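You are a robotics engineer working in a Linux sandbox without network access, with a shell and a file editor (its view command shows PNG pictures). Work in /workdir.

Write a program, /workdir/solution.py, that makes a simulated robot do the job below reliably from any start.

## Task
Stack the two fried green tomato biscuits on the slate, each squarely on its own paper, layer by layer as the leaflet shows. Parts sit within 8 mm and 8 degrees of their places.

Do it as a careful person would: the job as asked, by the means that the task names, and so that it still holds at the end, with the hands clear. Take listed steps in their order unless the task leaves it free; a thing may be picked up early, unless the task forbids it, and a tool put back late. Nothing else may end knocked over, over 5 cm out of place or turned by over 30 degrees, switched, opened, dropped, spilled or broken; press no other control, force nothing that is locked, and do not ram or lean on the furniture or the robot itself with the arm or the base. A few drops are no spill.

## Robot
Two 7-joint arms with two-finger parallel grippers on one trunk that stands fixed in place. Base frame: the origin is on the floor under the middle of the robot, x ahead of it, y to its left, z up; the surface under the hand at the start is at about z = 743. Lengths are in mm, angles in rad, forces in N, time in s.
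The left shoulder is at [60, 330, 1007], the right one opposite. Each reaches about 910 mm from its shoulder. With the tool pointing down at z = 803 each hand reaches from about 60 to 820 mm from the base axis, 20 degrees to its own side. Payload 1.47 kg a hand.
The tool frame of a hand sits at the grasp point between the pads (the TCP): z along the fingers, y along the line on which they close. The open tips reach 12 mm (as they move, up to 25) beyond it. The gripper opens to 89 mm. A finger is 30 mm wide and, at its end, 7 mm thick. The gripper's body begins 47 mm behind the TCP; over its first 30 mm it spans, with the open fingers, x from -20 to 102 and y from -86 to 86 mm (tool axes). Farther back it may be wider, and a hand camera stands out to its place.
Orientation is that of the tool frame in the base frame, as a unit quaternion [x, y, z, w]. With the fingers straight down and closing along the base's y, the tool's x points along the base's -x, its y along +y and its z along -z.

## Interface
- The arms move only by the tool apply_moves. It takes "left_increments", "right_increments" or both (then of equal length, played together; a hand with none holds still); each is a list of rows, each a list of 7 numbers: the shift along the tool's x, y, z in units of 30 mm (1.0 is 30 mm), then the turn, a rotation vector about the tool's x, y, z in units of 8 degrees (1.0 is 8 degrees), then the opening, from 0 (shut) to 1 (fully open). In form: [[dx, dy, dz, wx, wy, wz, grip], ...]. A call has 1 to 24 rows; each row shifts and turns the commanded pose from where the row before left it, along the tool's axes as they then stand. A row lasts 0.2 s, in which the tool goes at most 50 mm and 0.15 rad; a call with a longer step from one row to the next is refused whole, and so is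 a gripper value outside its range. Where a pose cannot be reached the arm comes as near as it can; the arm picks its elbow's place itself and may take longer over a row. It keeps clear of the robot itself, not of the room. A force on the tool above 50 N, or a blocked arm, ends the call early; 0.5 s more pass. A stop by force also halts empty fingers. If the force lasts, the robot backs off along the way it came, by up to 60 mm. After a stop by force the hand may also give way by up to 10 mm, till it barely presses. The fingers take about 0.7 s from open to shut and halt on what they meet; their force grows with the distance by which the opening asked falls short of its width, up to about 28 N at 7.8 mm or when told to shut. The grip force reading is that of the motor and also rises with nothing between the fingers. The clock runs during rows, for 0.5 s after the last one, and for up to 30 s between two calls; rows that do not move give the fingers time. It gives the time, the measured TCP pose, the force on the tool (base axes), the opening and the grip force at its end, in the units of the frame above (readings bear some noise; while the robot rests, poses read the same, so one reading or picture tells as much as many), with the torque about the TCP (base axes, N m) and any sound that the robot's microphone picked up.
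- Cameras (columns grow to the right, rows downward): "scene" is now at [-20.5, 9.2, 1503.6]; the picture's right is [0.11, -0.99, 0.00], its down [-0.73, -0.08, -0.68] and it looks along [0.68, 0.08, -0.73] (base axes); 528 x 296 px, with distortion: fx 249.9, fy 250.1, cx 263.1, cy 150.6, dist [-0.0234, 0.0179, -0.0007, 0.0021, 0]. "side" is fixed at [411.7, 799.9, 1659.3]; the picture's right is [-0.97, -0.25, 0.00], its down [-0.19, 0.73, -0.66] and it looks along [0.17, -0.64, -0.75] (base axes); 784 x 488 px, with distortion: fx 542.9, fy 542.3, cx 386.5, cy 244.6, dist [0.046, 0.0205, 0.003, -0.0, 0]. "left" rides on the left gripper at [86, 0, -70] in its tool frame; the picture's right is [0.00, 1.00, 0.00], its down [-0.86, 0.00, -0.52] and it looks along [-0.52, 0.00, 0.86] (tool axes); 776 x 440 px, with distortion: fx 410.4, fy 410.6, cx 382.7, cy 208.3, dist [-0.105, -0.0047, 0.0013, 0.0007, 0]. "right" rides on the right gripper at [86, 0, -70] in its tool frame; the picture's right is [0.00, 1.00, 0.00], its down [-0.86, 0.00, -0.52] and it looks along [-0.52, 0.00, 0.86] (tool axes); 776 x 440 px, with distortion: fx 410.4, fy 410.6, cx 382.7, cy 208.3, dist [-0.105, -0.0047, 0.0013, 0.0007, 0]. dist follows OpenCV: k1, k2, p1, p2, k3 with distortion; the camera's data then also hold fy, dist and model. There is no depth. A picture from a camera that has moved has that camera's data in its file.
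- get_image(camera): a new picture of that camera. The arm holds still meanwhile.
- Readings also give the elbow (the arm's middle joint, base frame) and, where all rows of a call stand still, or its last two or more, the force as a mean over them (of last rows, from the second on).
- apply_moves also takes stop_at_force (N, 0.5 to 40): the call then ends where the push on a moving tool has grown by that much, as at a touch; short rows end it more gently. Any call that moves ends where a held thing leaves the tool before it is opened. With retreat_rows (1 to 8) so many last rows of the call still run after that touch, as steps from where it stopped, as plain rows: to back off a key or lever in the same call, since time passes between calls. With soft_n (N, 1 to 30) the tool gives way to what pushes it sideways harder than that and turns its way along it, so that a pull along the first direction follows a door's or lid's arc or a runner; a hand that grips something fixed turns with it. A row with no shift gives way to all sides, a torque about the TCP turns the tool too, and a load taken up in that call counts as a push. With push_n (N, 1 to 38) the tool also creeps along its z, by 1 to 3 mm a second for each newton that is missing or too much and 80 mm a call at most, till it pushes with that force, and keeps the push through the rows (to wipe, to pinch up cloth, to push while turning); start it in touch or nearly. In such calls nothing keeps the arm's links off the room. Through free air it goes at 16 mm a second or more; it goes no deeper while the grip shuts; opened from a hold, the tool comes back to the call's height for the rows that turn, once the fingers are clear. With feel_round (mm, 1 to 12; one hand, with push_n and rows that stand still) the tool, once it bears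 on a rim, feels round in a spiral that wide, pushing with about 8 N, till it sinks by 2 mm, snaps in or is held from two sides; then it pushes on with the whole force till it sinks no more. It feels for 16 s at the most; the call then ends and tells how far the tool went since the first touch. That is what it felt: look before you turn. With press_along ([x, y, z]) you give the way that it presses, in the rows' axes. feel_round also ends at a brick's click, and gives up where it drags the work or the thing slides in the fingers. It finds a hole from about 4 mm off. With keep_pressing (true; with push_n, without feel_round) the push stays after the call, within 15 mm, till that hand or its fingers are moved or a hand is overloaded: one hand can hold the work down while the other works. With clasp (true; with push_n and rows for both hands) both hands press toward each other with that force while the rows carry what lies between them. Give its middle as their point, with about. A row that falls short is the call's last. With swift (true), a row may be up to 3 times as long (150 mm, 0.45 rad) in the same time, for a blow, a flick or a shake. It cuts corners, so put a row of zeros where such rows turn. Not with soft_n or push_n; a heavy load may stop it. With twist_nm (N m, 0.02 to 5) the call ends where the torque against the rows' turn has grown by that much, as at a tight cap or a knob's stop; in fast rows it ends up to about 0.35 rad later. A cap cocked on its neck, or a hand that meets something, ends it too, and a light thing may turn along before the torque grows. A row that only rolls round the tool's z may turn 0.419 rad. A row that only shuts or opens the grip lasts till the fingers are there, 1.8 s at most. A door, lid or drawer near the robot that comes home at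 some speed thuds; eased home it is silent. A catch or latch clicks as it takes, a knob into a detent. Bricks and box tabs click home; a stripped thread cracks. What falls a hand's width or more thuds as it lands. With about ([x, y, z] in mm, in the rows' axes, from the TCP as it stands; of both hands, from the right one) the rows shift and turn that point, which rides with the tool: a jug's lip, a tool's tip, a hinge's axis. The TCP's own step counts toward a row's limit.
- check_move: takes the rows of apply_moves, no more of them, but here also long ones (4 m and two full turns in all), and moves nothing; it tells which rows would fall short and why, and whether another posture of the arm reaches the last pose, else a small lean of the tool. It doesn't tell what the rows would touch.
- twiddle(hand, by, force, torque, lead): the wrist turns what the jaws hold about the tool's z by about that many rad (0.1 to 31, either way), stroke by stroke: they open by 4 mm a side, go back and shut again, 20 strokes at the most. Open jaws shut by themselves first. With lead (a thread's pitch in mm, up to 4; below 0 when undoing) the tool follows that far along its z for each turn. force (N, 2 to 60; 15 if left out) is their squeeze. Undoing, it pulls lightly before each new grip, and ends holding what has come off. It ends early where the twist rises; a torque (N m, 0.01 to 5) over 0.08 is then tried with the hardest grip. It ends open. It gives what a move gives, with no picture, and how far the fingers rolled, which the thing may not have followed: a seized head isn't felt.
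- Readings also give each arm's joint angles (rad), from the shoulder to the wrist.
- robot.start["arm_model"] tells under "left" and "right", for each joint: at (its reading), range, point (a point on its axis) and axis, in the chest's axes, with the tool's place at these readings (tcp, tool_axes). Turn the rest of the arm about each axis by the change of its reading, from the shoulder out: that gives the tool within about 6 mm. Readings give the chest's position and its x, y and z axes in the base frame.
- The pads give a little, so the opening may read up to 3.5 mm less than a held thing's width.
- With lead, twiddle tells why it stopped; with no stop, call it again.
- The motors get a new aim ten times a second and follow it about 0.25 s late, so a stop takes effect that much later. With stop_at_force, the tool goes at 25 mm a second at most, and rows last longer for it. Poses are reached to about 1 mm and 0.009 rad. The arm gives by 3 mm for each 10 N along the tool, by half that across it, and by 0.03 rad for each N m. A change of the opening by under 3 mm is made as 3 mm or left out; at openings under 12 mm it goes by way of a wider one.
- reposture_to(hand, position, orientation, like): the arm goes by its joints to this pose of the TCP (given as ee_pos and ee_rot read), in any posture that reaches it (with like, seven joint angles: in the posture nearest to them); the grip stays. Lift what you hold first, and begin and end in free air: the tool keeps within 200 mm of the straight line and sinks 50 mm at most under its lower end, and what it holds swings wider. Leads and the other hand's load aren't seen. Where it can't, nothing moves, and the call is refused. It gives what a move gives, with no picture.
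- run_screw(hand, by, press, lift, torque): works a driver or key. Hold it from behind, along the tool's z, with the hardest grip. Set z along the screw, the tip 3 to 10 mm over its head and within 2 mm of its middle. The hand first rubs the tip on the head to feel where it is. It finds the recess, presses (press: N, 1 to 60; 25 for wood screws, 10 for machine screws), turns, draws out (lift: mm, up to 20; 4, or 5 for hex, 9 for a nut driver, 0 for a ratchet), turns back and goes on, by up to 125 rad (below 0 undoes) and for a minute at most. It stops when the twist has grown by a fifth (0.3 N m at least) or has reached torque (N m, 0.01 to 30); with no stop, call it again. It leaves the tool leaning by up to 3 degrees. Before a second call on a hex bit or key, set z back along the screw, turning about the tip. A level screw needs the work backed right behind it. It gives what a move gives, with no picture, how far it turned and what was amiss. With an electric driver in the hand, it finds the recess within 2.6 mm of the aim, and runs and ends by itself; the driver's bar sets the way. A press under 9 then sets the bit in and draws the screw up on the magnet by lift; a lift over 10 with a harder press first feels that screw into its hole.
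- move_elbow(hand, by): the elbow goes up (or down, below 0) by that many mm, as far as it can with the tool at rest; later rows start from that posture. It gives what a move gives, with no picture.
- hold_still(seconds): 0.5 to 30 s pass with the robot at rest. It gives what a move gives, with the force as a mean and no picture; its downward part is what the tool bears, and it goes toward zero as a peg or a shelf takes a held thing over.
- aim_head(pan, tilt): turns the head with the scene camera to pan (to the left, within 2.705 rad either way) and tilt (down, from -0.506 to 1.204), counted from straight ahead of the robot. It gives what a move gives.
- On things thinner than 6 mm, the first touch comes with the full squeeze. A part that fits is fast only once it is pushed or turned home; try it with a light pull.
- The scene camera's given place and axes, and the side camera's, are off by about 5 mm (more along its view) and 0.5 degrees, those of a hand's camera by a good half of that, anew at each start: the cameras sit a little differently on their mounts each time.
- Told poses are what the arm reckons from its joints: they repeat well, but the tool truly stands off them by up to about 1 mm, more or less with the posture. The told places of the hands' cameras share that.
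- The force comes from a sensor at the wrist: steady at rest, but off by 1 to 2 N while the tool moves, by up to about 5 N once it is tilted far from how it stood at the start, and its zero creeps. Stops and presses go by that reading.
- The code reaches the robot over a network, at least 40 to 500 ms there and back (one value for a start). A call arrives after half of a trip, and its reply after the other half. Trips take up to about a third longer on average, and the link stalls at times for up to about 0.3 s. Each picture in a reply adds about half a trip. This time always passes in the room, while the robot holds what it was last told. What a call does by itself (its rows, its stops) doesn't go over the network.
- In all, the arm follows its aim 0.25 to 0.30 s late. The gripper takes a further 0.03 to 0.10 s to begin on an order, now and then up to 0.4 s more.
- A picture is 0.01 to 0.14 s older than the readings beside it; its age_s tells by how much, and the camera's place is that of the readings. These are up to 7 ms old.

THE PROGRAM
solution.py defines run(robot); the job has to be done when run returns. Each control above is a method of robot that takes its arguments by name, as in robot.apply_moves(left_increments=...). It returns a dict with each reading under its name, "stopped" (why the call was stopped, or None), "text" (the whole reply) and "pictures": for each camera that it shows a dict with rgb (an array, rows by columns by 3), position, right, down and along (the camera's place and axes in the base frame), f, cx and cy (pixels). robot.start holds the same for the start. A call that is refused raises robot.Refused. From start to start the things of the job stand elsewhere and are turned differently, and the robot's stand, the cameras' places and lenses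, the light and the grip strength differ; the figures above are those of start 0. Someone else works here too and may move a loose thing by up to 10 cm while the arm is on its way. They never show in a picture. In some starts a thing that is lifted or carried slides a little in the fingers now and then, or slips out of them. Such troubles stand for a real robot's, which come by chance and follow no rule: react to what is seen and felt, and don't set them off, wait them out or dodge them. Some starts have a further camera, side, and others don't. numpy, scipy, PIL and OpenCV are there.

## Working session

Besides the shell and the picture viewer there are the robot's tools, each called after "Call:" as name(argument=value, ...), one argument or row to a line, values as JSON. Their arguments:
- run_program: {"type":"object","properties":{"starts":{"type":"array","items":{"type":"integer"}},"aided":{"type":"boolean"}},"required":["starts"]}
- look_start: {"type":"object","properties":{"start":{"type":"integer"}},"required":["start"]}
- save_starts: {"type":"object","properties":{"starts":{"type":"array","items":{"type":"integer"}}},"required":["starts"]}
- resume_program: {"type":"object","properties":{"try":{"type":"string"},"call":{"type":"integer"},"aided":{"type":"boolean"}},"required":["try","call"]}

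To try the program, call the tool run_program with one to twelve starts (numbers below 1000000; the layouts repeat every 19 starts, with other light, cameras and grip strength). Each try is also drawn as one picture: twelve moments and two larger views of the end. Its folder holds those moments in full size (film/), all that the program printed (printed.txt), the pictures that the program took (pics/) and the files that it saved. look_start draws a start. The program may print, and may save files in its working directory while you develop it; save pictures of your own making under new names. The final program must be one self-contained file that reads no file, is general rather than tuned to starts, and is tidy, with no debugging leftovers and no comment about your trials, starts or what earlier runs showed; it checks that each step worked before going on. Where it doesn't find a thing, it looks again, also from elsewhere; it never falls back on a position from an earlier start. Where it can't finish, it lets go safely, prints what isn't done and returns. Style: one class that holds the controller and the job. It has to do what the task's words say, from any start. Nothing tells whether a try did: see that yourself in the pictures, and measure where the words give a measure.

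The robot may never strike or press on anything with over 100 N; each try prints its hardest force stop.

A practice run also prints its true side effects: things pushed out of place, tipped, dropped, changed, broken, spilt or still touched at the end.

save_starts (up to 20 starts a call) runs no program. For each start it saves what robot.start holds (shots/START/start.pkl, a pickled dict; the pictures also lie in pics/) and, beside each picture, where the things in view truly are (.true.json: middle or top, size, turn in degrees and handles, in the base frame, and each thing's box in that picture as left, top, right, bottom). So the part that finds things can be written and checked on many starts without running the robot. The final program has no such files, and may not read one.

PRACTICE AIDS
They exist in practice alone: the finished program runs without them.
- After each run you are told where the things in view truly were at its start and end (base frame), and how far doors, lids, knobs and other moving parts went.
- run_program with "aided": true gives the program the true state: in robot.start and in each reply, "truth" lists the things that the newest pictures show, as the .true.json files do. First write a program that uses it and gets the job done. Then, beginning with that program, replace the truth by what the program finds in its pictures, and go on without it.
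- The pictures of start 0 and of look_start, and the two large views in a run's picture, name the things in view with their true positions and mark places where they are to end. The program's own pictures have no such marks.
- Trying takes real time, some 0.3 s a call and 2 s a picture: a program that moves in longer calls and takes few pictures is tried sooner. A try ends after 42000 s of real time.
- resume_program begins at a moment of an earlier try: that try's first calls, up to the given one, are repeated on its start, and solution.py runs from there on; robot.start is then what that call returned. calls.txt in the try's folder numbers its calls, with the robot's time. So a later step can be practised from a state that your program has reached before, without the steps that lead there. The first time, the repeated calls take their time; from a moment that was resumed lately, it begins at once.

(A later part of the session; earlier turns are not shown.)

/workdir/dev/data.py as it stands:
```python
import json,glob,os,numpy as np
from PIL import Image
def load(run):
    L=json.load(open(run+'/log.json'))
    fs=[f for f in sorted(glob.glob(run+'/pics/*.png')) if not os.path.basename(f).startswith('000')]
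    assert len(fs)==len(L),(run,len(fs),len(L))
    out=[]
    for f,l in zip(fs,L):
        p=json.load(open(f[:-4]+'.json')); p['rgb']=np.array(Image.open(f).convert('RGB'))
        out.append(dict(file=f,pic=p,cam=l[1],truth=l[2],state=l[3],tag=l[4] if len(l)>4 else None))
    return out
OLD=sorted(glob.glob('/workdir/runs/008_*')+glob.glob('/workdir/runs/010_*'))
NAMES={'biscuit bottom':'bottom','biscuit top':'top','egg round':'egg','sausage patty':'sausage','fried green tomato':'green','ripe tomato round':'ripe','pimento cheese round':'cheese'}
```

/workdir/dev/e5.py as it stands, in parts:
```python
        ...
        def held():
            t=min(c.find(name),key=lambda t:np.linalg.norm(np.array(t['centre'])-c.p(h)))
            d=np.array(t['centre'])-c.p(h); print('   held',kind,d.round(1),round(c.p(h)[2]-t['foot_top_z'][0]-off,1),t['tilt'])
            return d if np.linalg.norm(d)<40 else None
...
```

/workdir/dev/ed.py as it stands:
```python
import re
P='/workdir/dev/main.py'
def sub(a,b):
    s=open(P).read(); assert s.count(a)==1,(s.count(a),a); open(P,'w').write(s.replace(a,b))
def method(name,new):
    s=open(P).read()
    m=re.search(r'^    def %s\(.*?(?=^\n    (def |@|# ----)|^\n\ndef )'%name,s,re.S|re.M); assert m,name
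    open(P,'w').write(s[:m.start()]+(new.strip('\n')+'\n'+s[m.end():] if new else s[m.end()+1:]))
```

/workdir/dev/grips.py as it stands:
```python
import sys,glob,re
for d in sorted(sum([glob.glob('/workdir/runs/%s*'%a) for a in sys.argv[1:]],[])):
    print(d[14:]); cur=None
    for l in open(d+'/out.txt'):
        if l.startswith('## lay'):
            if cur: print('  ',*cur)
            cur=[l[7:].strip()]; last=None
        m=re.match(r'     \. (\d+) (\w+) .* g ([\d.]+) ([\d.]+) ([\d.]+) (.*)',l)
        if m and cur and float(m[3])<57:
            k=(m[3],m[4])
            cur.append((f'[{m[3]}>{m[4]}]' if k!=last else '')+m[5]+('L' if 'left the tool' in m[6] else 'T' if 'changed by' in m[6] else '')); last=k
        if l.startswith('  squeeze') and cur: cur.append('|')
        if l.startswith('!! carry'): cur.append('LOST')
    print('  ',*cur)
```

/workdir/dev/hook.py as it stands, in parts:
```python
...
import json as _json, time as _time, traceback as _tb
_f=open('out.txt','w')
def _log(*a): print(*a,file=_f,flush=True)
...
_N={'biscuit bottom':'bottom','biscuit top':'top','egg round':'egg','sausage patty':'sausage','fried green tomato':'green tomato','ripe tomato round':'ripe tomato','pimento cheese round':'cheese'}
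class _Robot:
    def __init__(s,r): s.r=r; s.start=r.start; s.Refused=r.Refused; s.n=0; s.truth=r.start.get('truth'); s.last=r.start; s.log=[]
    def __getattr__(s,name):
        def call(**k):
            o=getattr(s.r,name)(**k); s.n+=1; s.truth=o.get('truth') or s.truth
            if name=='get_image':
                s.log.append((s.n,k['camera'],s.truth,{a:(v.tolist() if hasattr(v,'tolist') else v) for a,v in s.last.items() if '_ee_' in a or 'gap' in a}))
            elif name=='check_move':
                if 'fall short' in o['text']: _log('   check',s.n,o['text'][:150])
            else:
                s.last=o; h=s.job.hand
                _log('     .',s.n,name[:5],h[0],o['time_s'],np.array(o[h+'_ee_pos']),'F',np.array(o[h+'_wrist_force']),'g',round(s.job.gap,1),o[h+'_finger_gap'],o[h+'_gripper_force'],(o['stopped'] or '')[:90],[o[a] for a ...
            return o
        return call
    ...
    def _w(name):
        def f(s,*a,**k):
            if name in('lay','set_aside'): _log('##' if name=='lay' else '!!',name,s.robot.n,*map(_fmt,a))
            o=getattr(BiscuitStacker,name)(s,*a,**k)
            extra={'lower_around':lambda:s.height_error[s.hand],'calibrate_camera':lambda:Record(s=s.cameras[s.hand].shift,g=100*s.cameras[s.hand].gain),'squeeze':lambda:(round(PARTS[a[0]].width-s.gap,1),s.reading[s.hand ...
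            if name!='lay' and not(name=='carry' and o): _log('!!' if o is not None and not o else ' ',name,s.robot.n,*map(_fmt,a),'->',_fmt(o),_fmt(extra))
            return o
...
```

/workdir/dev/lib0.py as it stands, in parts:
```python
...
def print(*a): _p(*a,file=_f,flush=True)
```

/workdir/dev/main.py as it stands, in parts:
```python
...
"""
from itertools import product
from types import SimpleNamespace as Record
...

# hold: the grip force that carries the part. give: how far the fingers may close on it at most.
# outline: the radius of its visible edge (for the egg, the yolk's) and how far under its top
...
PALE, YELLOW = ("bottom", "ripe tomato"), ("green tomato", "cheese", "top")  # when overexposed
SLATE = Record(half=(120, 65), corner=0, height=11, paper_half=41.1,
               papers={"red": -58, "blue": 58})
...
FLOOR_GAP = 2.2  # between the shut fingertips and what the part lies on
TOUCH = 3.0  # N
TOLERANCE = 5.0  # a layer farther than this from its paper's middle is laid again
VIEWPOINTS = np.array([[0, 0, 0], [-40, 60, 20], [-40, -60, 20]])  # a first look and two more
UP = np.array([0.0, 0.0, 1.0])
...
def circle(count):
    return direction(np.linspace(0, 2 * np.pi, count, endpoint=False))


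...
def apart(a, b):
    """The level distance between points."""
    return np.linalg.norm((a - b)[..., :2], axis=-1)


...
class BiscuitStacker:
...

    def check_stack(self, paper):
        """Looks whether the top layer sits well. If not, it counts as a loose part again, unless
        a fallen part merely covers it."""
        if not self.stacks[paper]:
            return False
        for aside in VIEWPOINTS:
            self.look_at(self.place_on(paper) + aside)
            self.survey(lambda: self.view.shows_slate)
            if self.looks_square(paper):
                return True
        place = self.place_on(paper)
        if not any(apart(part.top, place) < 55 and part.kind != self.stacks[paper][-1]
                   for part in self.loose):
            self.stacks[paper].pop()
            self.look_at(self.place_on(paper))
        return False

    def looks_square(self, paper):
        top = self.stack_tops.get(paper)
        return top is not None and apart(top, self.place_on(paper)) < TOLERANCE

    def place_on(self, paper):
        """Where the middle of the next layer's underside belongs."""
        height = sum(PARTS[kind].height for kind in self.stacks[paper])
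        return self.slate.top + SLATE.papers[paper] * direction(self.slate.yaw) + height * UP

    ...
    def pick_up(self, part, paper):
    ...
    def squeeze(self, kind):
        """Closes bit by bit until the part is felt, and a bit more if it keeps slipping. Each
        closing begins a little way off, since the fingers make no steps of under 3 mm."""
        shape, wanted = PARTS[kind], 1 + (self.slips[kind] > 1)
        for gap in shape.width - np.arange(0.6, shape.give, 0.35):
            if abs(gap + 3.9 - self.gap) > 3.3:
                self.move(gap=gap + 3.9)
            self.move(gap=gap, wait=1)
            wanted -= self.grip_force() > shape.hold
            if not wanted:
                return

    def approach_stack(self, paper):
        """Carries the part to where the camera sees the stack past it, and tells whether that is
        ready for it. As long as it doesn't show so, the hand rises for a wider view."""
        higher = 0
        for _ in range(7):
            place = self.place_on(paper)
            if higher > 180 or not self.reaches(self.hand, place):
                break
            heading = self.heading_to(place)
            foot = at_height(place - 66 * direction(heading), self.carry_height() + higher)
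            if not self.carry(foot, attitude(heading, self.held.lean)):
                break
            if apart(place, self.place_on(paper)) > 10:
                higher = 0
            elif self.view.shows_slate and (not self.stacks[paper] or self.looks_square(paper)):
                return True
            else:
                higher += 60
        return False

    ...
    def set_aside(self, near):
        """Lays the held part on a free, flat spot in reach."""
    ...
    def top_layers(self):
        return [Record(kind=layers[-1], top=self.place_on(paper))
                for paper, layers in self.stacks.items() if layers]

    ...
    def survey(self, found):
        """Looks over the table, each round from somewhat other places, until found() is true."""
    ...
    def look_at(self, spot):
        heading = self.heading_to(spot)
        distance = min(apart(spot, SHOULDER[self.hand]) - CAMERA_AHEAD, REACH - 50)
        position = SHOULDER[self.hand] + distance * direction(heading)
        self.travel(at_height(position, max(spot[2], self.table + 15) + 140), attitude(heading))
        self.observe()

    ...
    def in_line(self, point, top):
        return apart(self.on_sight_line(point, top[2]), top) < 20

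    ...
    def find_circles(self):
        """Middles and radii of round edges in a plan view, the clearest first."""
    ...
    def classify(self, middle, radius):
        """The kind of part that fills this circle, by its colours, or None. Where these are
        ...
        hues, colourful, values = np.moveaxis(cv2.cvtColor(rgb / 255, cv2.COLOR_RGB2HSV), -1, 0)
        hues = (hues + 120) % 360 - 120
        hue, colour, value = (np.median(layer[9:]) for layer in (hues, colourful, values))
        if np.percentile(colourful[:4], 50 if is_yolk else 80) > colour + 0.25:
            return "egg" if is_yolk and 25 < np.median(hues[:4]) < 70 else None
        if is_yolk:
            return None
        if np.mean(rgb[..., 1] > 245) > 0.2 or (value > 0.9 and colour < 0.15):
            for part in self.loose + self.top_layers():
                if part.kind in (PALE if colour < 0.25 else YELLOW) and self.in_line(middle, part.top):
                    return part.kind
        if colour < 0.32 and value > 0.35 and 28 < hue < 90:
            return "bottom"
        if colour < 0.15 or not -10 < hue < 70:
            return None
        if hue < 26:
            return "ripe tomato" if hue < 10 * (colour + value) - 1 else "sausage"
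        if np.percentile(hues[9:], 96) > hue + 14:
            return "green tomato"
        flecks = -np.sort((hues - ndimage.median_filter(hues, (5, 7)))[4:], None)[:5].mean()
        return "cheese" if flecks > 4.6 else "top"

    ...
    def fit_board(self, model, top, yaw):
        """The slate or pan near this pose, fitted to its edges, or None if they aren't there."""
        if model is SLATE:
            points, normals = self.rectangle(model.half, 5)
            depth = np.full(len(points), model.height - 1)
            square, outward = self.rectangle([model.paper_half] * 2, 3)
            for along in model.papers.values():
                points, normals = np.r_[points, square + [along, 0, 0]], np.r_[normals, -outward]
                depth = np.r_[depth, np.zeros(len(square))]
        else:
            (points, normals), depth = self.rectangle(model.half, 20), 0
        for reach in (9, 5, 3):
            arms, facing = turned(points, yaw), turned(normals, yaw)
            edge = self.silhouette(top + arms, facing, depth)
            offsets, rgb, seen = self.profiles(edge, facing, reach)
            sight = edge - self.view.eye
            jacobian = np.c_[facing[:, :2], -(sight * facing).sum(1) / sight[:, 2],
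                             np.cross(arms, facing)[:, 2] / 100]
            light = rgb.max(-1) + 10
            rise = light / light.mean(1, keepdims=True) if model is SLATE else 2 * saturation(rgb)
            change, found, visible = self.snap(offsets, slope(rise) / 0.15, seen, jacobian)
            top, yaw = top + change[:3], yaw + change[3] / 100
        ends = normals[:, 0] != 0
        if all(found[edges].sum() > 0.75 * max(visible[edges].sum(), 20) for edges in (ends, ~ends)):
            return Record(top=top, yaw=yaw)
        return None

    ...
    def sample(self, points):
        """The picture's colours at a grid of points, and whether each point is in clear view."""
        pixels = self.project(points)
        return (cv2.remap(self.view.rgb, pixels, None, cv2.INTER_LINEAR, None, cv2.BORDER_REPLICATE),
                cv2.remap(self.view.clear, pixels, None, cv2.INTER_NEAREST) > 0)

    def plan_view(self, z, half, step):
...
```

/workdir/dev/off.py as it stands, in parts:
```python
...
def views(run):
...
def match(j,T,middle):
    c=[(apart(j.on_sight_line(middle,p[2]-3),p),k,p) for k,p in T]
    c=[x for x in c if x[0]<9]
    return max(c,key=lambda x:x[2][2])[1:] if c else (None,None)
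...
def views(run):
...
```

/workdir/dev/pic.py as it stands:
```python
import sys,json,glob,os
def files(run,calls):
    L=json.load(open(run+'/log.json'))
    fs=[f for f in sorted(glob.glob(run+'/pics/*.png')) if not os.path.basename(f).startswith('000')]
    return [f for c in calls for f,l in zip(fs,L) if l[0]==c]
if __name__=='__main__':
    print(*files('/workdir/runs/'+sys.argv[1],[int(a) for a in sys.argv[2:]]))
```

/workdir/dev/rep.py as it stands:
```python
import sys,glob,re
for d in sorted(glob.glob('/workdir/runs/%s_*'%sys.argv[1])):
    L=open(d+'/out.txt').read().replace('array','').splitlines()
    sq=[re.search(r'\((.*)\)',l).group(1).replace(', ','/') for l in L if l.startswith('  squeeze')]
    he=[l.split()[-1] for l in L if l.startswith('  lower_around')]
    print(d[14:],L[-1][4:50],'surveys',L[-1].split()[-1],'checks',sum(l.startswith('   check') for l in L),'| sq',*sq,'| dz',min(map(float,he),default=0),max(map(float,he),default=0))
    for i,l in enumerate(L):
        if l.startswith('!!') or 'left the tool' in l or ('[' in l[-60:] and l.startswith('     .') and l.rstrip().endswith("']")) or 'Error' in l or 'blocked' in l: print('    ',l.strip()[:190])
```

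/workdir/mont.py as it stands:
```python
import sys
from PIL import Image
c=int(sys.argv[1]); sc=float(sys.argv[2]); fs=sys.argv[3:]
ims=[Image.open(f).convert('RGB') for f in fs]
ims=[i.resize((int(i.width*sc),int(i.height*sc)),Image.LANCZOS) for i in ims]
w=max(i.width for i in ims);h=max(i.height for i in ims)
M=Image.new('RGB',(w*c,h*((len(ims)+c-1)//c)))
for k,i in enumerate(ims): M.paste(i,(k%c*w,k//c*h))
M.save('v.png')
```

```bash
cd /workdir && python - <<'E'
s=open('dev/rep.py').read()
s=s.replace("    for i,l in enumerate(L):\n","    k=0\n    for i,l in enumerate(L):\n        if k>=int((sys.argv+[8])[2]): break\n").replace("print('    ',l.strip()[:190])","k+=1; print('    ',l.strip()[:150])")
s=s.replace("sq=[re.search(r'\\((.*)\\)',l).group(1).replace(', ','/')","sq=[re.search(r'\\((.*),',l).group(1)")
open('dev/rep.py','w').write(s)
E
python dev/rep.py 019
```

```text
019_start10 395 calls 84 pics 469.1 s cpu 35 table 745.555 surveys 1 checks 0 | sq np.float64(0.6) np.float64(0.6) np.float64(0.6) np.float64(1.3) np.float64(1.0) np.float64(0.6) np.float64(1.0) np.float64(0.6) np.float64(1.6) np.float64(1.0) | dz -0.6 0.54
     !! pick_up 90 {kind=green tomato top=[ 549.5 -227.8  766.3]} blue -> False
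019_start100 1896 calls 538 pics 2409.0 s cpu 259 table 745 surveys 2 checks 0 | sq np.float64(0.6) np.float64(0.6) np.float64(0.6) np.float64(0.6) np.float64(0.6) np.float64(0.6) np.float64(1.0) np.float64(1.3) np.float64(1.0) np.float64(1.0) np.float64(0.6) np.float64(0.6) np.float64(1.3) np.float64(1.6) np.float64(0.6) np.float64(0.6) np.float64(0.6) np.float64(0.6) np.float64(0.6) np.float64(0.6) np.float64(0.6) np.float64(1.3) np.float64(1.0) np.float64(0.6) np.float64(0.6) np.float64(1.0) np.float64(0.6) np.float64(1.0) np.float64(1.3) np.float64(1.0) np.float64(1.0) np.float64(0.6) np.float64(0.6) np.float64(0.6) np.float64(0.6) np.float64(0.6) np.float64(0.6) np.float64(0.6) np.float64(0.6) np.float64(1.0) | dz -0.72 1.38
     !! carry 192 [661.9  78.9 814.1]  -> False
     !! put_down 192  -> False
     !! check_stack 200 blue -> False
     !! false part 221 sausage [652.6  73.6 811.7]
     !! false part 223 sausage [651.2  74.5 808.6]
     !! false part 225 sausage [650.7  75.1 812.4]
     !! approach_stack 225 blue -> False
     !! set_aside 225 [660.9  80.2 770.1]
019_start14 362 calls 81 pics 476.4 s cpu 34 table 738.586 surveys 1 checks 0 | sq np.float64(0.6) np.float64(0.6) np.float64(0.6) np.float64(0.6) np.float64(0.6) np.float64(1.6) np.float64(0.6) np.float64(0.6) np.float64(0.6) np.float64(0.6) | dz 0.17 2.59
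019_start17 385 calls 85 pics 503.3 s cpu 36 table 740.174 surveys 1 checks 0 | sq np.float64(0.6) np.float64(0.6) np.float64(0.6) np.float64(0.6) np.float64(1.3) np.float64(0.6) np.float64(0.6) np.float64(1.0) np.float64(0.6) np.float64(0.6) np.float64(0.6) | dz -0.2 0.12
     !! carry 182 [ 639.1 -259.1  791.2]  -> False
     !! pick_up 182 {kind=ripe tomato top=[ 639.3 -259.   756. ]} blue -> False
019_start18 365 calls 83 pics 563.6 s cpu 35 table 734.975 surveys 1 checks 0 | sq np.float64(0.6) np.float64(1.0) np.float64(0.6) np.float64(0.6) np.float64(0.6) np.float64(0.6) np.float64(1.0) np.float64(0.6) np.float64(0.6) np.float64(0.6) | dz -0.3 0.39
     !! pick_up 59 {kind=bottom top=[559.2 292.1 754.6]} blue -> False
019_start2 381 calls 86 pics 495.0 s cpu 37 table 734.347 surveys 2 checks 0 | sq np.float64(0.6) np.float64(0.6) np.float64(1.3) np.float64(1.0) np.float64(0.6) np.float64(0.6) np.float64(1.0) np.float64(0.6) np.float64(0.6) np.float64(1.0) | dz -0.02 0.35
019_start4 383 calls 86 pics 515.3 s cpu 38 table 747.809 surveys 2 checks 0 | sq np.float64(0.6) np.float64(1.0) np.float64(1.3) np.float64(1.0) np.float64(0.6) np.float64(0.6) np.float64(0.6) np.float64(0.6) np.float64(0.6) np.float64(1.0) | dz 0.35 0.86
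     !! false part 280 green tomato [727.5  34.6 818.2]
019_start6 376 calls 81 pics 472.1 s cpu 33 table 737.369 surveys 1 checks 0 | sq np.float64(0.6) np.float64(1.0) np.float64(0.6) np.float64(0.6) np.float64(0.6) np.float64(1.6) np.float64(1.0) np.float64(0.6) np.float64(0.6) np.float64(1.0) | dz -0.5 -0.11
019_start8 398 calls 83 pics 463.8 s cpu 35 table 741.516 surveys 1 checks 0 | sq np.float64(0.6) np.float64(1.0) np.float64(0.6) np.float64(0.6) np.float64(0.6) np.float64(2.4) np.float64(1.3) np.float64(0.6) np.float64(1.0) np.float64(0.6) | dz -0.09 1.36
     !! pick_up 27 {kind=bottom top=[605.5 168.  762.7]} red -> False
019_start9 373 calls 82 pics 640.0 s cpu 34 table 747.416 surveys 2 checks 0 | sq np.float64(0.6) np.float64(0.6) np.float64(1.3) np.float64(1.0) np.float64(0.6) np.float64(0.6) np.float64(1.0) np.float64(0.6) np.float64(0.6) np.float64(0.6) | dz -0.44 0.22
```

```bash
cd /workdir && sed -i 's/round(PARTS\[a\[0\]\].width-s.gap,1)/round(float(PARTS[a[0]].width-s.gap),1)/' dev/hook.py; cat > dev/show.sh <<'E'
#!/bin/sh
# show.sh run from to
awk -v a=$2 -v b=$3 '/^     \. /{n=$2} n>=a&&n<=b' /workdir/runs/$1/out.txt | grep -v hold_ | sed 's/array//g; s/pans \[.*\] held/held/; s/[()]//g; s/  */ /g; s/ apply//; s/stopped in row.*force on the tool.*/TOUCH/; s/stopped in row.*left the tool.*/LEFT/' | cut -c1-${4:-190}
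E
chmod +x dev/show.sh; dev/show.sh 019_start100 176 201; python dev/grips.py 019_start8 019_start14 019_start6 | grep "green tomato red"; python dev/grips.py 019_start17 | grep ripe;  python mont.py 3 0.65 $(python dev/pic.py 019_start100 182 184 186 192 194 196 198 221) $(python dev/pic.py 019_start4 280)
```

```text
 . 176 r 225.0 [ 646.7 -232.7 825. ] F [-0.3 0. 0.1] g 54.4 53.9 0.0 
 obs 177 slate [-2.3 0. -1.9] held True, [-1.6, 0.7, -1.5] tops {} new ['cheese', [-1.5, 1.2, -2.9], 'green tomato', [-1.7, 1.2, -2.5]] n 5
 pick_up 177 {kind=ripe tomato top=[ 647. -231.3 758.8]} blue -> True 
 . 178 r 229.0 [608.6 41.3 826.7] F [-0.1 -0.3 0.1] g 54.4 53.9 0.1 
 obs 179 slate [-2. 0.9 -1.9] held True, [-2.7, -0.6, -1.8] tops {'blue': [-0.3, -0.2], 'red': [-0.9, 1.2]} new [] n 5
 approach_stack 179 blue -> True 
 . 180 r 231.0 [662.6 79.1 825.2] F [-1.1 -0.1 0.4] g 54.4 53.9 0.0 
 obs 181 slate [-2. 0.8 -1.9] held True, [3.6, 4.8, 9.7] tops {} new [] n 5
 . 182 r 232.4 [665.1 80.4 823.4] F [-0.3 0.2 0.2] g 54.4 53.9 0.0 
 obs 183 slate [-1.9 0.7 -1.9] held True, [3.6, 5.1, 7.9] tops {} new [] n 5
 . 187 r 237.7 [667. 81.3 844.8] F [-0.1 0. 0.3] g 54.4 53.9 0.0 
 obs 188 slate [-1.9 0.8 -1.9] held False, [ 5.5, 6.1, 29.3] tops {} new ['ripe tomato', [-2.1, 1.2, -0.2]] n 6
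 . 189 r 239.4 [666.9 81.3 844.5] F [-0.8 -0.2 0.2] g 69 68.7 0.1 
 . 190 r 240.7 [667.3 81.2 883.1] F [-0.5 0.2 -0.5] g 69 68.7 0.1 
 . 191 r 241.9 [631. 56.4 925.7] F [-0.1 0.7 1. ] g 89.0 88.7 0.0 
 obs 192 slate [-2.4 1.4 -1.9] held None tops {} new ['egg', [-2.8, 4.4, -5.9], 'ripe tomato', [-4.5, 1.4, -7.5]] n 6
!! carry 192 [661.9 78.9 814.1] -> False 
!! put_down 192 -> False 
 . 193 r 243.7 [626.5 55.8 924.3] F [-0.4 -0.1 -0.1] g 89.0 88.7 0.0 
 obs 194 slate [-2. 1.3 -1.9] held None tops {'red': [-0.7, 1.5]} new ['egg', [-2.4, 4.5, -5.9], 'ripe tomato', [-3.9, 1.2, -6.6]] n 6
 . 195 r 245.6 [589.5 112.5 943.7] F [-0.3 -0.1 0.1] g 89.0 88.7 0.1 
 obs 196 slate [-2.5 1.7 -1.9] held None tops {'blue': [-8.3, -7.2], 'red': [-1.2, 2. ]} new ['egg', [-2.4, 3.6, -5.9]] n 6
 . 197 r 247.8 [584.5 -2.4 944.5] F [-0.1 0.6 0.6] g 89.0 88.7 0.0 
 obs 198 slate [-2.5 1.7 -1.9] held None tops {'blue': [-7.5, -3.3], 'red': [-2.4, 1.4]} new ['cheese', [-1.3, 0.9, -4.9]] n 5
 . 199 r 249.9 [625.8 55.3 909.9] F [-0.4 0.3 0.1] g 89.0 88.7 0.2 
 obs 200 slate [-2. 1.3 -1.9] held None tops {} new ['egg', [-2.4, 4.7, -5.9], 'ripe tomato', [-3.6, 0.6, -5.6]] n 6
!! check_stack 200 blue -> False 
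## lay 200 green tomato blue
 . 201 r 253.8 [ 684.3 -278. 901.8] F [-0.5 0.1 0.3] g 89.0 88.7 0.1 
 obs 202 slate [-2.5 3.1 -1.9] held None tops {} new ['cheese', [-1.4, 2.5, -5.2], 'green tomato', [-1.5, 1.6, -3.6]] n 6
 find 202 green tomato blue -> {kind=green tomato top=[ 726.5 -275.4 761.4]} 
 plan_grip 203 {kind=green tomato top=[ 726.5 -275.4 761.4]} [661.4 81.4 770.1] -> {heading=0.08 lean=0.52 opening=71 offset=[0.1 0. 0. ] lowest=749.08 can_feel=True cost=0.00} 
   180 green tomato red [56.4>56.0]0.8 0.4 0.1 0.5 [56.0>56.0]0.4 0.4 0.6 0.2 [55.7>56.0]0.1 0.1 0.1 0.1 [55.4>55.6]1.1 0.9 0.6 0.4 | [55.4>55.3]0.5 [55.4>55.6]1.2 0.5 0.7 1.4 0.9 0.8 0.9
   185 green tomato red [56.4>56.0]0.2 0.0 0.1 0.3 [56.0>56.0]0.1 0.0 0.1 0.1 [55.7>56.0]0.0 0.1 0.0 0.0 [55.4>55.3]1.0 1.1 0.9 0.7 | 0.8 1.0 0.8 0.9 0.3 0.8 1.0 0.9
   192 green tomato red [56.4>56.1]0.0 0.0 0.0 0.0 [56.0>56.1]0.2 0.0 0.0 0.0 [55.7>56.1]0.1 0.0 0.1 0.0 [55.4>55.2]0.6 0.3 0.4 0.9 [55.0>55.7]0.7 0.2 0.4 0.3 [54.6>55.2]1.2 1.3 1.1 1.3 | 1.9 1.6 1.3 1.3 1.5 1.5 1.0 1.2
   150 ripe tomato blue [54.4>54.1]0.1 0.1 0.0 0.1 [54.0>54.1]0.0 0.0 0.1 0.2 [53.7>54.1]0.0 0.1 0.0 0.1 | 0.2 LOST
   182 ripe tomato blue [54.4>54.5]0.9 0.8 0.7 1.0 | 0.8 0.7 0.6 0.7 0.9 0.5 0.1 [54.4>54.1]0.4
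```

View /workdir/v.png

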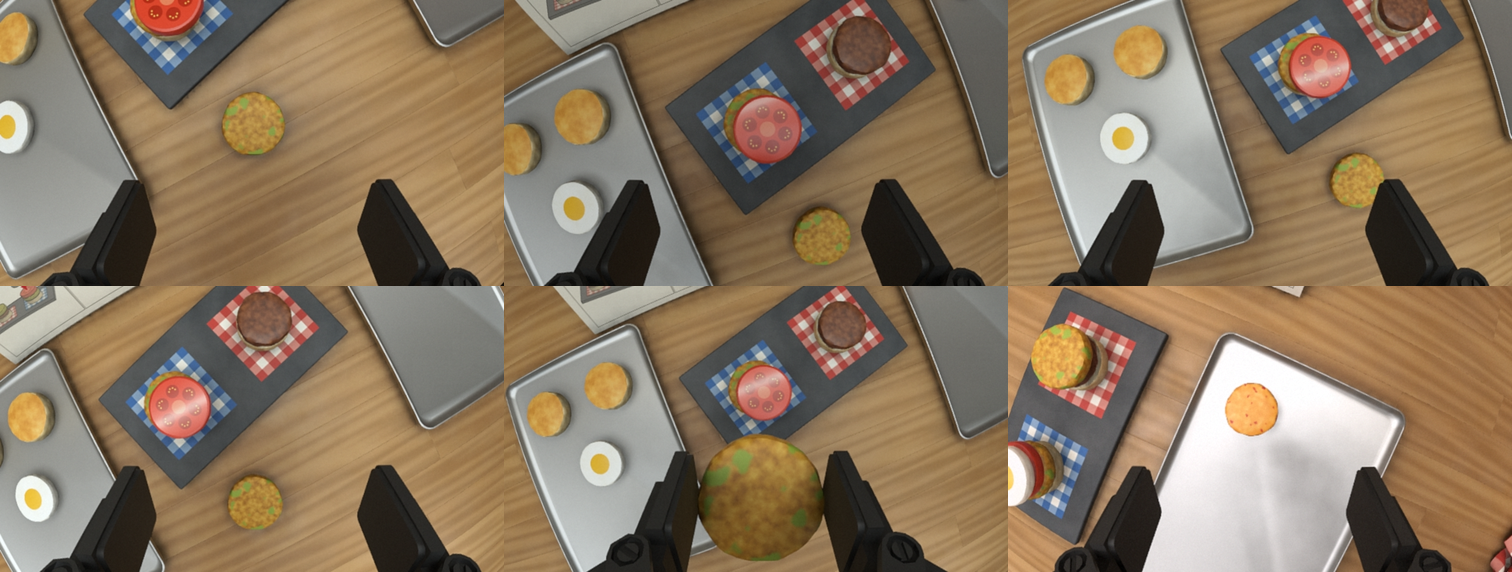

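```bash
cd /workdir/dev && sed -i "s/sorted(glob.glob(run+'\/pics\/\*.png'))/sorted(glob.glob(run+'\/pics\/*.png'),key=lambda f:int(os.path.basename(f).split('_')[0]))/" pic.py data.py && cat > t24.py <<'E'
from off import *
np.set_printoptions(precision=2,suppress=True,linewidth=200)
run='/workdir/runs/'+sys.argv[1]; calls=[int(a) for a in sys.argv[2:]]; ims=[]
for j,T,n,d in views(run):
    if n>max(calls): break
    if n not in calls: continue
    for middle,radius in j.find_circles():
        if radius<20: continue
        radii=np.linspace(0.1,0.85,16)*radius
        rgb,seen=j.sample(middle+radii[:,None,None]*circle(90))
        hues,col,val=np.moveaxis(cv2.cvtColor(rgb/255,cv2.COLOR_RGB2HSV),-1,0); hues=(hues+120)%360-120
        print(n,match(j,T,middle)[0],j.classify(middle,radius),radius,np.array([np.median(l[9:]) for l in(hues,col,val)]),round(np.mean(rgb[...,1]>245),2))
        x,y=np.meshgrid(*[np.linspace(-1.5,1.5,120)*radius]*2)
        ims.append(j.sample(middle+np.stack([x,y,0*x],-1))[0])
ims+=[0*ims[0]]*(-len(ims)%12)
cv2.imwrite('/workdir/v.png',np.vstack([np.hstack(ims[i:i+12]) for i in range(0,len(ims),12)])[...,::-1])
E
python t24.py 019_start100 194 196 198 219 221 223 225; cd ..; python dev/grips.py 019_start100 | grep ripe | head -2
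```

```text
194 ripe tomato ripe tomato 30.5 [6.94 0.34 0.96] 0.0
194 sausage sausage 25.5 [17.74  0.36  0.62] 0.0
194 None bottom 25.5 [42.03  0.02  1.  ] 0.85
196 ripe tomato ripe tomato 29.25 [11.42  0.34  0.96] 0.34
196 bottom sausage 25.5 [18.44  0.43  0.68] 0.0
198 cheese cheese 25.5 [49.43  0.61  0.96] 0.0
198 ripe tomato sausage 30.5 [12.91  0.32  0.96] 0.32
198 sausage sausage 25.5 [17.91  0.39  0.72] 0.0
219 ripe tomato ripe tomato 33.0 [10.92  0.33  0.96] 0.26
219 sausage sausage 28.0 [18.88  0.47  0.68] 0.0
219 green tomato green tomato 40.5 [36.18  0.64  0.64] 0.01
221 ripe tomato sausage 30.5 [11.72  0.25  0.96] 0.21
221 sausage sausage 25.5 [17.92  0.39  0.67] 0.0
221 green tomato green tomato 44.25 [36.07  0.61  0.83] 0.03
223 cheese cheese 25.5 [51.69  0.6   0.96] 0.01
223 ripe tomato sausage 29.25 [11.38  0.25  0.96] 0.16
223 sausage sausage 25.5 [17.6   0.35  0.69] 0.0
223 None top 23.0 [32.64  0.34  0.96] 0.0
225 cheese cheese 25.5 [48.18  0.61  0.96] 0.0
225 ripe tomato sausage 29.25 [11.31  0.26  0.96] 0.07
225 sausage sausage 24.25 [17.4   0.34  0.68] 0.0
225 None cheese 26.75 [50.76  0.52  0.96] 0.22
225 None None 23.0 [10.89  0.37  0.62] 0.0
   160 ripe tomato blue [54.4>53.9]0.7 0.1 0.2 0.3 | 0.0 0.1 0.0 0.0 0.0 0.0 0.0 0.0 LOST[ WARN:0@11.093] global loadsave.cpp:1063 imwrite_ Unsupported depth image for selected encoder is fallbacked to CV_8U.
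```

View /workdir/v.png

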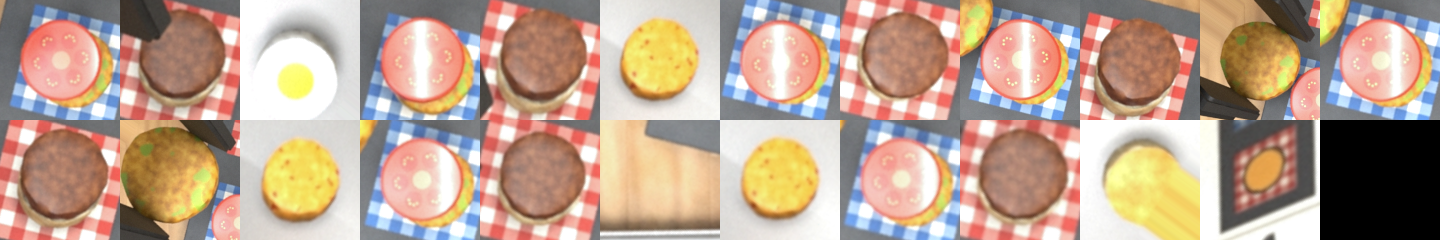

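```bash
cd /workdir && dev/show.sh 019_start100 168 172; cat > solution.py <<'E'
import numpy as np
def run(robot):
    def g(gap):
        robot.apply_moves(right_increments=[[0,0,0,0,0,0,(gap+4.2)/89]])
        o=robot.apply_moves(right_increments=[[0,0,0,0,0,0,gap/89]]*2)
        f=[robot.hold_still(seconds=0.5)['right_gripper_force'] for _ in range(6)]
        print(gap,o['right_finger_gap'],round(np.mean(f),2),'L' if o['stopped'] else '',end=' | ')
    for w in (54.4,54.4,54.2,54.0,53.8,53.8,53.8,54.4,53.6,53.4,53.4,54.4,53.8,53.2,53.8,53.0,53.0,53.8,54.4):
        g(w)
E
```

```text
 . 168 r 213.5 [ 647.3 -231.7 777.9] F [-0.2 -0.1 0.9] g 69 68.7 0.1 
 . 169 r 216.3 [ 647.6 -231.8 773.4] F [-0.4 -0.4 0.9] g 69 68.7 0.2 TOUCH
 . 170 r 217.4 [ 646.8 -232.2 778.1] F [-0.4 0.7 -0.3] g 69 68.7 0.0 
 lower_around 170 {kind=ripe tomato top=[ 647.3 -231.9 760.8]} {heading=0.17 lean=0.52 opening=69 offset=[-0.1 -0. -0. ] lowest=749.08 can_feel=True cost=0.00} -> True -0.48
 . 171 r 218.5 [ 646.8 -232.1 778.6] F [-0.6 0.3 0.1] g 58.3 58.0 0.0 
 . 172 r 219.6 [ 646.8 -232.1 778.6] F [-0.2 0.6 0.2] g 54.4 53.9 0.7 
```

Call:
resume_program(
  try="019_start100",
  call=170,
)

```text
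start 100: the program ran to its end; ended at 397 s after 152 calls; force stops 0; side effects: stack tomato1 is still touched; picture: runs/020_start100/film.png
truly, at the start (base frame, mm): serving slate middle [678.0, 22.0, 752.0], turned 104.0 degrees; biscuit bottom middle [577.0, 321.0, 758.0], turned -91.0 degrees; sausage patty middle [568.0, -275.0, 757.0], turned -91.0 degrees; fried green tomato middle [569.0, -189.0, 758.0], turned -91.0 degrees; pimento cheese round middle [729.0, -191.0, 756.0], turned -91.0 degrees; biscuit top middle [737.0, 319.0, 761.0], turned -91.0 degrees; biscuit bottom middle [576.0, 235.0, 758.0], turned -91.0 degrees; fried green tomato middle [728.0, -277.0, 758.0], turned -91.0 degrees; ripe tomato round middle [649.0, -233.0, 756.0], turned -91.0 degrees; egg round middle [656.0, 277.0, 757.0], turned -91.0 degrees; biscuit top middle [736.0, 233.0, 761.0], turned -91.0 degrees; bread pan middle [656.0, 277.0, 753.0], turned -91.0 degrees; fillings pan middle [649.0, -233.0, 753.0], turned -91.0 degrees
truly, at the end (base frame, mm): serving slate middle [678.0, 22.0, 752.0], turned 104.0 degrees; biscuit bottom middle [663.0, 78.0, 765.0], turned -113.0 degrees; sausage patty middle [691.0, -34.0, 778.0], turned -72.0 degrees; fried green tomato middle [664.0, 78.0, 779.0], turned -73.0 degrees; pimento cheese round middle [729.0, -191.0, 756.0], turned -91.0 degrees; biscuit top middle [737.0, 319.0, 761.0], turned -91.0 degrees; biscuit bottom middle [692.0, -34.0, 765.0], turned -110.0 degrees; fried green tomato middle [728.0, -277.0, 758.0], turned -91.0 degrees; ripe tomato round middle [649.0, -233.0, 756.0], turned -91.0 degrees; egg round middle [656.0, 277.0, 757.0], turned -91.0 degrees; biscuit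 top middle [736.0, 233.0, 761.0], turned -91.0 degrees; fillings pan middle [649.0, -233.0, 753.0], turned -91.0 degrees; bread pan middle [656.0, 277.0, 753.0], turned -91.0 degrees; checked towel middle [606.0, -582.0, 769.0], its own corners [[578.0, -574.0, 748.0], [701.0, -527.0, 748.0], [710.0, -617.0, 748.0], [462.0, -680.0, 748.0]], 23% lying open; biscuit leaflet middle [897.0, 18.0, 879.0], turned -91.0 degrees
54.4 53.9 0.25  | 54.4 53.9 0.03  | 54.2 53.9 0.1  | 54.0 53.9 0.07  | 53.8 53.9 0.07  | 53.8 53.9 0.05  | 53.8 53.9 0.08  | 54.4 53.9 0.03  | 53.6 53.6 0.7  | 53.4 53.6 0.53  | 53.4 53.9 0.65  | 54.4 54.8 0.03  | 53.8 53.9 0.53  | 53.2 53.1 0.58  | 53.8 53.6 0.62  | 53.0 53.6 0.87  | 53.0 52.8 0.78  | 53.8 53.9 0.38  | 54.4 53.9 0.05  |
```

```bash
cd /workdir/dev && cat > e13.py <<'E'
from ed import *
s=open(P).read()
a=s.index('# hold: the grip'); b=s.index('SLATE = Record')
sub(s[a:b],'''# give: how far the fingers may close on the part at most.
# outline: the radius of its visible edge (for the egg, the yolk's) and how far under its top
# that edge begins and ends.
# bleached: how it looks in an overexposed picture.
PARTS = {
    "bottom": Part(54, 14, give=3.4, outline=(26.9, 2.2, 12.9), bleached="white"),
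    "top": Part(54, 20, give=3.4, outline=(26.4, 5.1, 18.6), bleached="yellow"),
    "cheese": Part(50, 11, give=3.4, outline=(24.5, 2.0, 8.0), bleached="yellow"),
    "egg": Part(54, 12, give=3.4, outline=(11.7, 0.0, 0.0), bleached=None),
    "sausage": Part(52, 13, give=3.4, outline=(25.4, 3.3, 9.0), bleached=None),
    "green tomato": Part(57, 14, give=3.4, outline=(27.9, 3.2, 10.6), bleached="yellow"),
    "ripe tomato": Part(55, 11, give=2.0, outline=(27.2, 2.3, 8.2), bleached="white"),
}
''')
sub('''# give: how far''','''Part = namedtuple("Part", "width height give outline bleached")
# give: how far''')
sub('from itertools import','from collections import namedtuple\nfrom itertools import')
sub('''TOUCH = 3.0  # N
''','''TOUCH = 3.0  # N
HOLD = 0.45  # N of grip force, enough to carry any of the parts
''')
sub('np.arange(0.6, shape.give, 0.35)','np.arange(0.3, shape.give, 0.4)')
sub('> shape.hold','> HOLD')
sub('''[-40, -60, 20]])  # a first look and two more''','''[-40, -60, 20], [45, 0, 0]])''')
sub('''                if part.kind in (PALE if colour < 0.25 else YELLOW) and self.in_line(middle, part.top):
''','''                if PARTS[part.kind].bleached == look and self.in_line(middle, part.top):
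''')
sub('''            for part in self.loose + self.top_layers():
''','''            look = "white" if colour < 0.2 else "yellow" if hue > 30 else "pink"
            for part in self.loose + self.top_layers():
''')
sub('''            return "ripe tomato" if hue < 10 * (colour + value) - 1 else "sausage"
''','''            limit = 16 if value > 0.88 else 10 * (colour + value) - 1
            return "ripe tomato" if hue < limit else "sausage"
''')
sub('''            elif self.view.shows_slate and (not self.stacks[paper] or self.looks_square(paper)):
''','''            elif self.looks_right(paper):
''')
method('check_stack','''
    def check_stack(self, paper):
        """Looks whether the stack is in order. If not, it clears away a part that has fallen on it,
        or else counts its top layer as a loose part again."""
        for aside in VIEWPOINTS:
            self.look_at(self.place_on(paper) + aside)
            self.survey(lambda: self.view.shows_slate)
            if self.looks_right(paper):
                return True
        if self.strays(paper):
            if self.pick_up(max(self.strays(paper), key=lambda part: part.top[2]), paper):
                self.set_aside(self.place_on(paper))
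        elif self.stacks[paper]:
            self.stacks[paper].pop()
        self.look_at(self.place_on(paper))
        return False
''')
method('looks_square','''
    def looks_right(self, paper):
        """Whether the last picture shows the top layer square on the paper, and nothing else."""
        if not self.view.shows_slate or any(part.view is self.view for part in self.strays(paper)):
            return False
        top = self.stack_tops.get(paper)
        return not self.stacks[paper] or (top is not None
                                          and apart(top, self.place_on(paper)) < TOLERANCE)

    def strays(self, paper):
        return [part for part in self.loose if apart(part.top, self.place_on(paper)) < 58]
''')
sub('''        if all(found[edges].sum() > 0.75 * max(visible[edges].sum(), 20) for edges in (ends, ~ends)):''','''        if all(found[pair].sum() > 0.75 * max(visible[pair].sum(), 20) for pair in (ends, ~ends)):''')
sub('''        return (cv2.remap(self.view.rgb, pixels, None, cv2.INTER_LINEAR, None, cv2.BORDER_REPLICATE),
                cv2.remap(self.view.clear, pixels, None, cv2.INTER_NEAREST) > 0)
''','''        rgb = cv2.remap(self.view.rgb, pixels, None, cv2.INTER_LINEAR, None, cv2.BORDER_REPLICATE)
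        return rgb, cv2.remap(self.view.clear, pixels, None, cv2.INTER_NEAREST) > 0
''')
E
python e13.py; python - <<'E'
s=open('/workdir/dev/hook.py').read()
s=s.replace("        def call(**k):\n","""        def call(**k):
            j=s.job; key=j.hand+'_increments'
            if _SLIP and name=='apply_moves' and j.held and len(k[key])>3 and 'stop_at_force' not in k and s.slips<_MAX and s.rng.random()<_SLIP*len(k[key]):
                i=int(s.rng.integers(0,len(k[key])-2)); s.slips+=1; _log('!! INJECT',s.n+1,j.held.kind,i,len(k[key]))
                for q in (i,i+1): k[key][q][6]+=5/89
""")
s=s.replace("s.log=[]","s.log=[]; s.slips=0; s.rng=np.random.default_rng(int(sum(r.start['left_ee_pos'])*10)+int(r.start['pictures']['scene']['rgb'].sum())%1000)")
s=s.replace("_f=open(","_SLIP=0; _MAX=5\n_f=open(")
s=s.replace("        if T:\n","""        if T:
            for t in T:
                key=(t['name'],*t['centre'])
                if t['name'] in _N and t.get('tilt',0)>7 and key not in _seen: _seen.add(key); _log('!! tilted',s.robot.n,t['name'],t['centre'],t['tilt'],'held' if s.held else '')
""").replace("class _Robot:","_seen=set()\nclass _Robot:")
open('/workdir/dev/hook.py','w').write(s)
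E
cd ..; cat dev/main.py dev/hook.py | sed 's/^_SLIP=0;/_SLIP=0.025;/' > solution.py; python -c "import solution"; awk 'length>100' dev/main.py
```

```text
(no output)
```

Call:
run_program(
  starts=[100,21,23,25],
  aided=true,
)

```text
start 100: the program ran to its end; ended at 807 s after 631 calls; force stops 0; side effects: none; picture: runs/021_start100/film.png
truly, at the start (base frame, mm): serving slate middle [678.0, 22.0, 752.0], turned 104.0 degrees; biscuit bottom middle [577.0, 321.0, 758.0], turned -91.0 degrees; sausage patty middle [568.0, -275.0, 757.0], turned -91.0 degrees; fried green tomato middle [569.0, -189.0, 758.0], turned -91.0 degrees; pimento cheese round middle [729.0, -191.0, 756.0], turned -91.0 degrees; biscuit top middle [737.0, 319.0, 761.0], turned -91.0 degrees; biscuit bottom middle [576.0, 235.0, 758.0], turned -91.0 degrees; fried green tomato middle [728.0, -277.0, 758.0], turned -91.0 degrees; ripe tomato round middle [649.0, -233.0, 756.0], turned -91.0 degrees; egg round middle [656.0, 277.0, 757.0], turned -91.0 degrees; biscuit top middle [736.0, 233.0, 761.0], turned -91.0 degrees; bread pan middle [656.0, 277.0, 753.0], turned -91.0 degrees; fillings pan middle [649.0, -233.0, 753.0], turned -91.0 degrees
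truly, at the end (base frame, mm): serving slate middle [678.0, 22.0, 752.0], turned 104.0 degrees; biscuit bottom middle [693.0, -36.0, 765.0], turned -120.0 degrees; sausage patty middle [692.0, -34.0, 778.0], turned -73.0 degrees; fried green tomato middle [664.0, 78.0, 778.0], turned -108.0 degrees; pimento cheese round middle [692.0, -35.0, 804.0], turned -125.0 degrees; biscuit top middle [664.0, 77.0, 818.0], turned -113.0 degrees; biscuit bottom middle [664.0, 78.0, 765.0], turned -72.0 degrees; fried green tomato middle [691.0, -33.0, 791.0], turned -71.0 degrees; ripe tomato round middle [664.0, 79.0, 791.0], turned -56.0 degrees; egg round middle [664.0, 78.0, 802.0], turned -109.0 degrees; biscuit top middle [692.0, -34.0, 819.0], turned -112.0 degrees; checked towel middle [606.0, -582.0, 769.0], its own corners [[578.0, -574.0, 748.0], [701.0, -527.0, 748.0], [710.0, -617.0, 748.0], [462.0, -680.0, 748.0]], 23% lying open; bread pan middle [656.0, 277.0, 753.0], turned -91.0 degrees; fillings pan middle [649.0, -233.0, 753.0], turned -91.0 degrees
Both biscuits are stacked.

start 21: the program ran to its end; ended at 789 s after 598 calls; force stops 0; side effects: none; picture: runs/021_start21/film.png
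truly, at the start (base frame, mm): serving slate middle [627.0, 54.0, 740.0], turned -3.0 degrees; biscuit bottom middle [591.0, 379.0, 745.0], turned 179.0 degrees; sausage patty middle [566.0, -196.0, 745.0], turned -93.0 degrees; fried green tomato middle [571.0, -110.0, 745.0], turned -93.0 degrees; pimento cheese round middle [731.0, -119.0, 744.0], turned -93.0 degrees; biscuit top middle [739.0, 392.0, 748.0], turned -89.0 degrees; biscuit bottom middle [581.0, 303.0, 745.0], turned -89.0 degrees; fried green tomato middle [726.0, -204.0, 745.0], turned -93.0 degrees; ripe tomato round middle [649.0, -157.0, 744.0], turned -93.0 degrees; egg round middle [660.0, 348.0, 744.0], turned -89.0 degrees; biscuit top middle [741.0, 306.0, 748.0], turned -89.0 degrees; fillings pan middle [649.0, -157.0, 741.0], turned -93.0 degrees
truly, at the end (base frame, mm): serving slate middle [627.0, 54.0, 740.0], turned -3.0 degrees; biscuit bottom middle [685.0, 51.0, 752.0], turned 143.0 degrees; sausage patty middle [569.0, 57.0, 766.0], turned -70.0 degrees; fried green tomato middle [684.0, 51.0, 766.0], turned -84.0 degrees; pimento cheese round middle [569.0, 57.0, 792.0], turned -74.0 degrees; biscuit top middle [684.0, 50.0, 806.0], turned -118.0 degrees; biscuit bottom middle [569.0, 56.0, 752.0], turned -109.0 degrees; fried green tomato middle [568.0, 57.0, 779.0], turned -66.0 degrees; ripe tomato round middle [685.0, 51.0, 779.0], turned -78.0 degrees; egg round middle [684.0, 51.0, 790.0], turned -115.0 degrees; biscuit top middle [569.0, 57.0, 807.0], turned -115.0 degrees; checked towel middle [641.0, -512.0, 757.0], its own corners [[613.0, -505.0, 735.0], [734.0, -454.0, 735.0], [746.0, -544.0, 735.0], [501.0, -616.0, 736.0]], 23% lying open; bread pan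 middle [660.0, 348.0, 741.0], turned -89.0 degrees; fillings pan middle [649.0, -157.0, 741.0], turned -93.0 degrees
Both biscuits are stacked.

start 23: the program ran to its end; ended at 845 s after 741 calls; force stops 0; side effects: none; picture: runs/021_start23/film.png
truly, at the start (base frame, mm): serving slate middle [670.0, 60.0, 738.0], turned 171.0 degrees; biscuit bottom middle [666.0, 382.0, 744.0], turned -96.0 degrees; sausage patty middle [562.0, -187.0, 743.0], turned -97.0 degrees; fried green tomato middle [573.0, -101.0, 744.0], turned -97.0 degrees; pimento cheese round middle [732.0, -122.0, 742.0], turned -97.0 degrees; biscuit top middle [825.0, 365.0, 747.0], turned -96.0 degrees; biscuit bottom middle [657.0, 297.0, 744.0], turned -96.0 degrees; fried green tomato middle [721.0, -207.0, 744.0], turned -97.0 degrees; ripe tomato round middle [647.0, -154.0, 742.0], turned -97.0 degrees; egg round middle [741.0, 331.0, 743.0], turned -96.0 degrees; biscuit top middle [816.0, 279.0, 747.0], turned -96.0 degrees; fillings pan middle [647.0, -154.0, 739.0], turned -97.0 degrees; checked towel middle [610.0, -519.0, 755.0], its own corners [[582.0, -508.0, 733.0], [709.0, -474.0, 733.0], [709.0, -564.0, 733.0], [457.0, -604.0, 734.0]], 23% lying open
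truly, at the end (base frame, mm): serving slate middle [670.0, 60.0, 738.0], turned 171.0 degrees; biscuit bottom middle [613.0, 68.0, 750.0], turned -127.0 degrees; sausage patty middle [727.0, 52.0, 764.0], turned -84.0 degrees; fried green tomato middle [613.0, 70.0, 764.0], turned -86.0 degrees; pimento cheese round middle [726.0, 51.0, 790.0], turned -104.0 degrees; biscuit top middle [617.0, 67.0, 804.0], turned -61.0 degrees; biscuit bottom middle [728.0, 51.0, 750.0], turned -116.0 degrees; fried green tomato middle [727.0, 51.0, 777.0], turned -31.0 degrees; ripe tomato round middle [614.0, 71.0, 777.0], turned -78.0 degrees; egg round middle [613.0, 68.0, 788.0], turned -121.0 degrees; biscuit top middle [727.0, 51.0, 805.0], turned -115.0 degrees; checked towel middle [610.0, -519.0, 755.0], its own corners [[582.0, -508.0, 733.0], [709.0, -474.0, 733.0], [709.0, -564.0, 733.0], [457.0, -604.0, 734.0]], 23% lying open; bread pan middle [741.0, 331.0, 739.0], turned -96.0 degrees; fillings pan middle [647.0, -154.0, 739.0], turned -97.0 degrees
Both biscuits are stacked.

start 25: the program ran to its end; ended at 761 s after 659 calls; force stops 0; side effects: none; picture: runs/021_start25/film.png
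truly, at the start (base frame, mm): serving slate middle [694.0, 39.0, 748.0], turned 112.0 degrees; biscuit bottom middle [653.0, 343.0, 754.0], turned -39.0 degrees; sausage patty middle [593.0, -249.0, 753.0], turned -96.0 degrees; fried green tomato middle [603.0, -164.0, 754.0], turned -96.0 degrees; pimento cheese round middle [762.0, -181.0, 752.0], turned -96.0 degrees; biscuit top middle [841.0, 320.0, 757.0], turned -95.0 degrees; biscuit bottom middle [674.0, 248.0, 754.0], turned -95.0 degrees; fried green tomato middle [752.0, -267.0, 754.0], turned -96.0 degrees; ripe tomato round middle [678.0, -215.0, 752.0], turned -96.0 degrees; egg round middle [757.0, 284.0, 753.0], turned -95.0 degrees; biscuit top middle [833.0, 234.0, 757.0], turned -95.0 degrees; fillings pan middle [678.0, -215.0, 749.0], turned -96.0 degrees; checked towel middle [644.0, -569.0, 765.0], its own corners [[617.0, -559.0, 744.0], [743.0, -521.0, 744.0], [745.0, -612.0, 744.0], [493.0, -657.0, 744.0]], 23% lying open; bread pan middle [757.0, 284.0, 749.0], turned -95.0 degrees
truly, at the end (base frame, mm): serving slate middle [694.0, 39.0, 748.0], turned 112.0 degrees; biscuit bottom middle [717.0, -14.0, 761.0], turned -39.0 degrees; sausage patty middle [715.0, -13.0, 774.0], turned -79.0 degrees; fried green tomato middle [673.0, 93.0, 775.0], turned -75.0 degrees; pimento cheese round middle [716.0, -14.0, 800.0], turned -82.0 degrees; biscuit top middle [672.0, 93.0, 815.0], turned -115.0 degrees; biscuit bottom middle [674.0, 93.0, 761.0], turned -110.0 degrees; fried green tomato middle [716.0, -15.0, 788.0], turned -120.0 degrees; ripe tomato round middle [674.0, 94.0, 787.0], turned -72.0 degrees; egg round middle [672.0, 92.0, 799.0], turned -113.0 degrees; biscuit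 top middle [716.0, -14.0, 816.0], turned -115.0 degrees; checked towel middle [644.0, -569.0, 765.0], its own corners [[617.0, -559.0, 744.0], [743.0, -521.0, 744.0], [745.0, -612.0, 744.0], [493.0, -657.0, 744.0]], 23% lying open; fillings pan middle [678.0, -215.0, 749.0], turned -96.0 degrees; bread pan middle [757.0, 284.0, 749.0], turned -95.0 degrees
Both biscuits are stacked.
```

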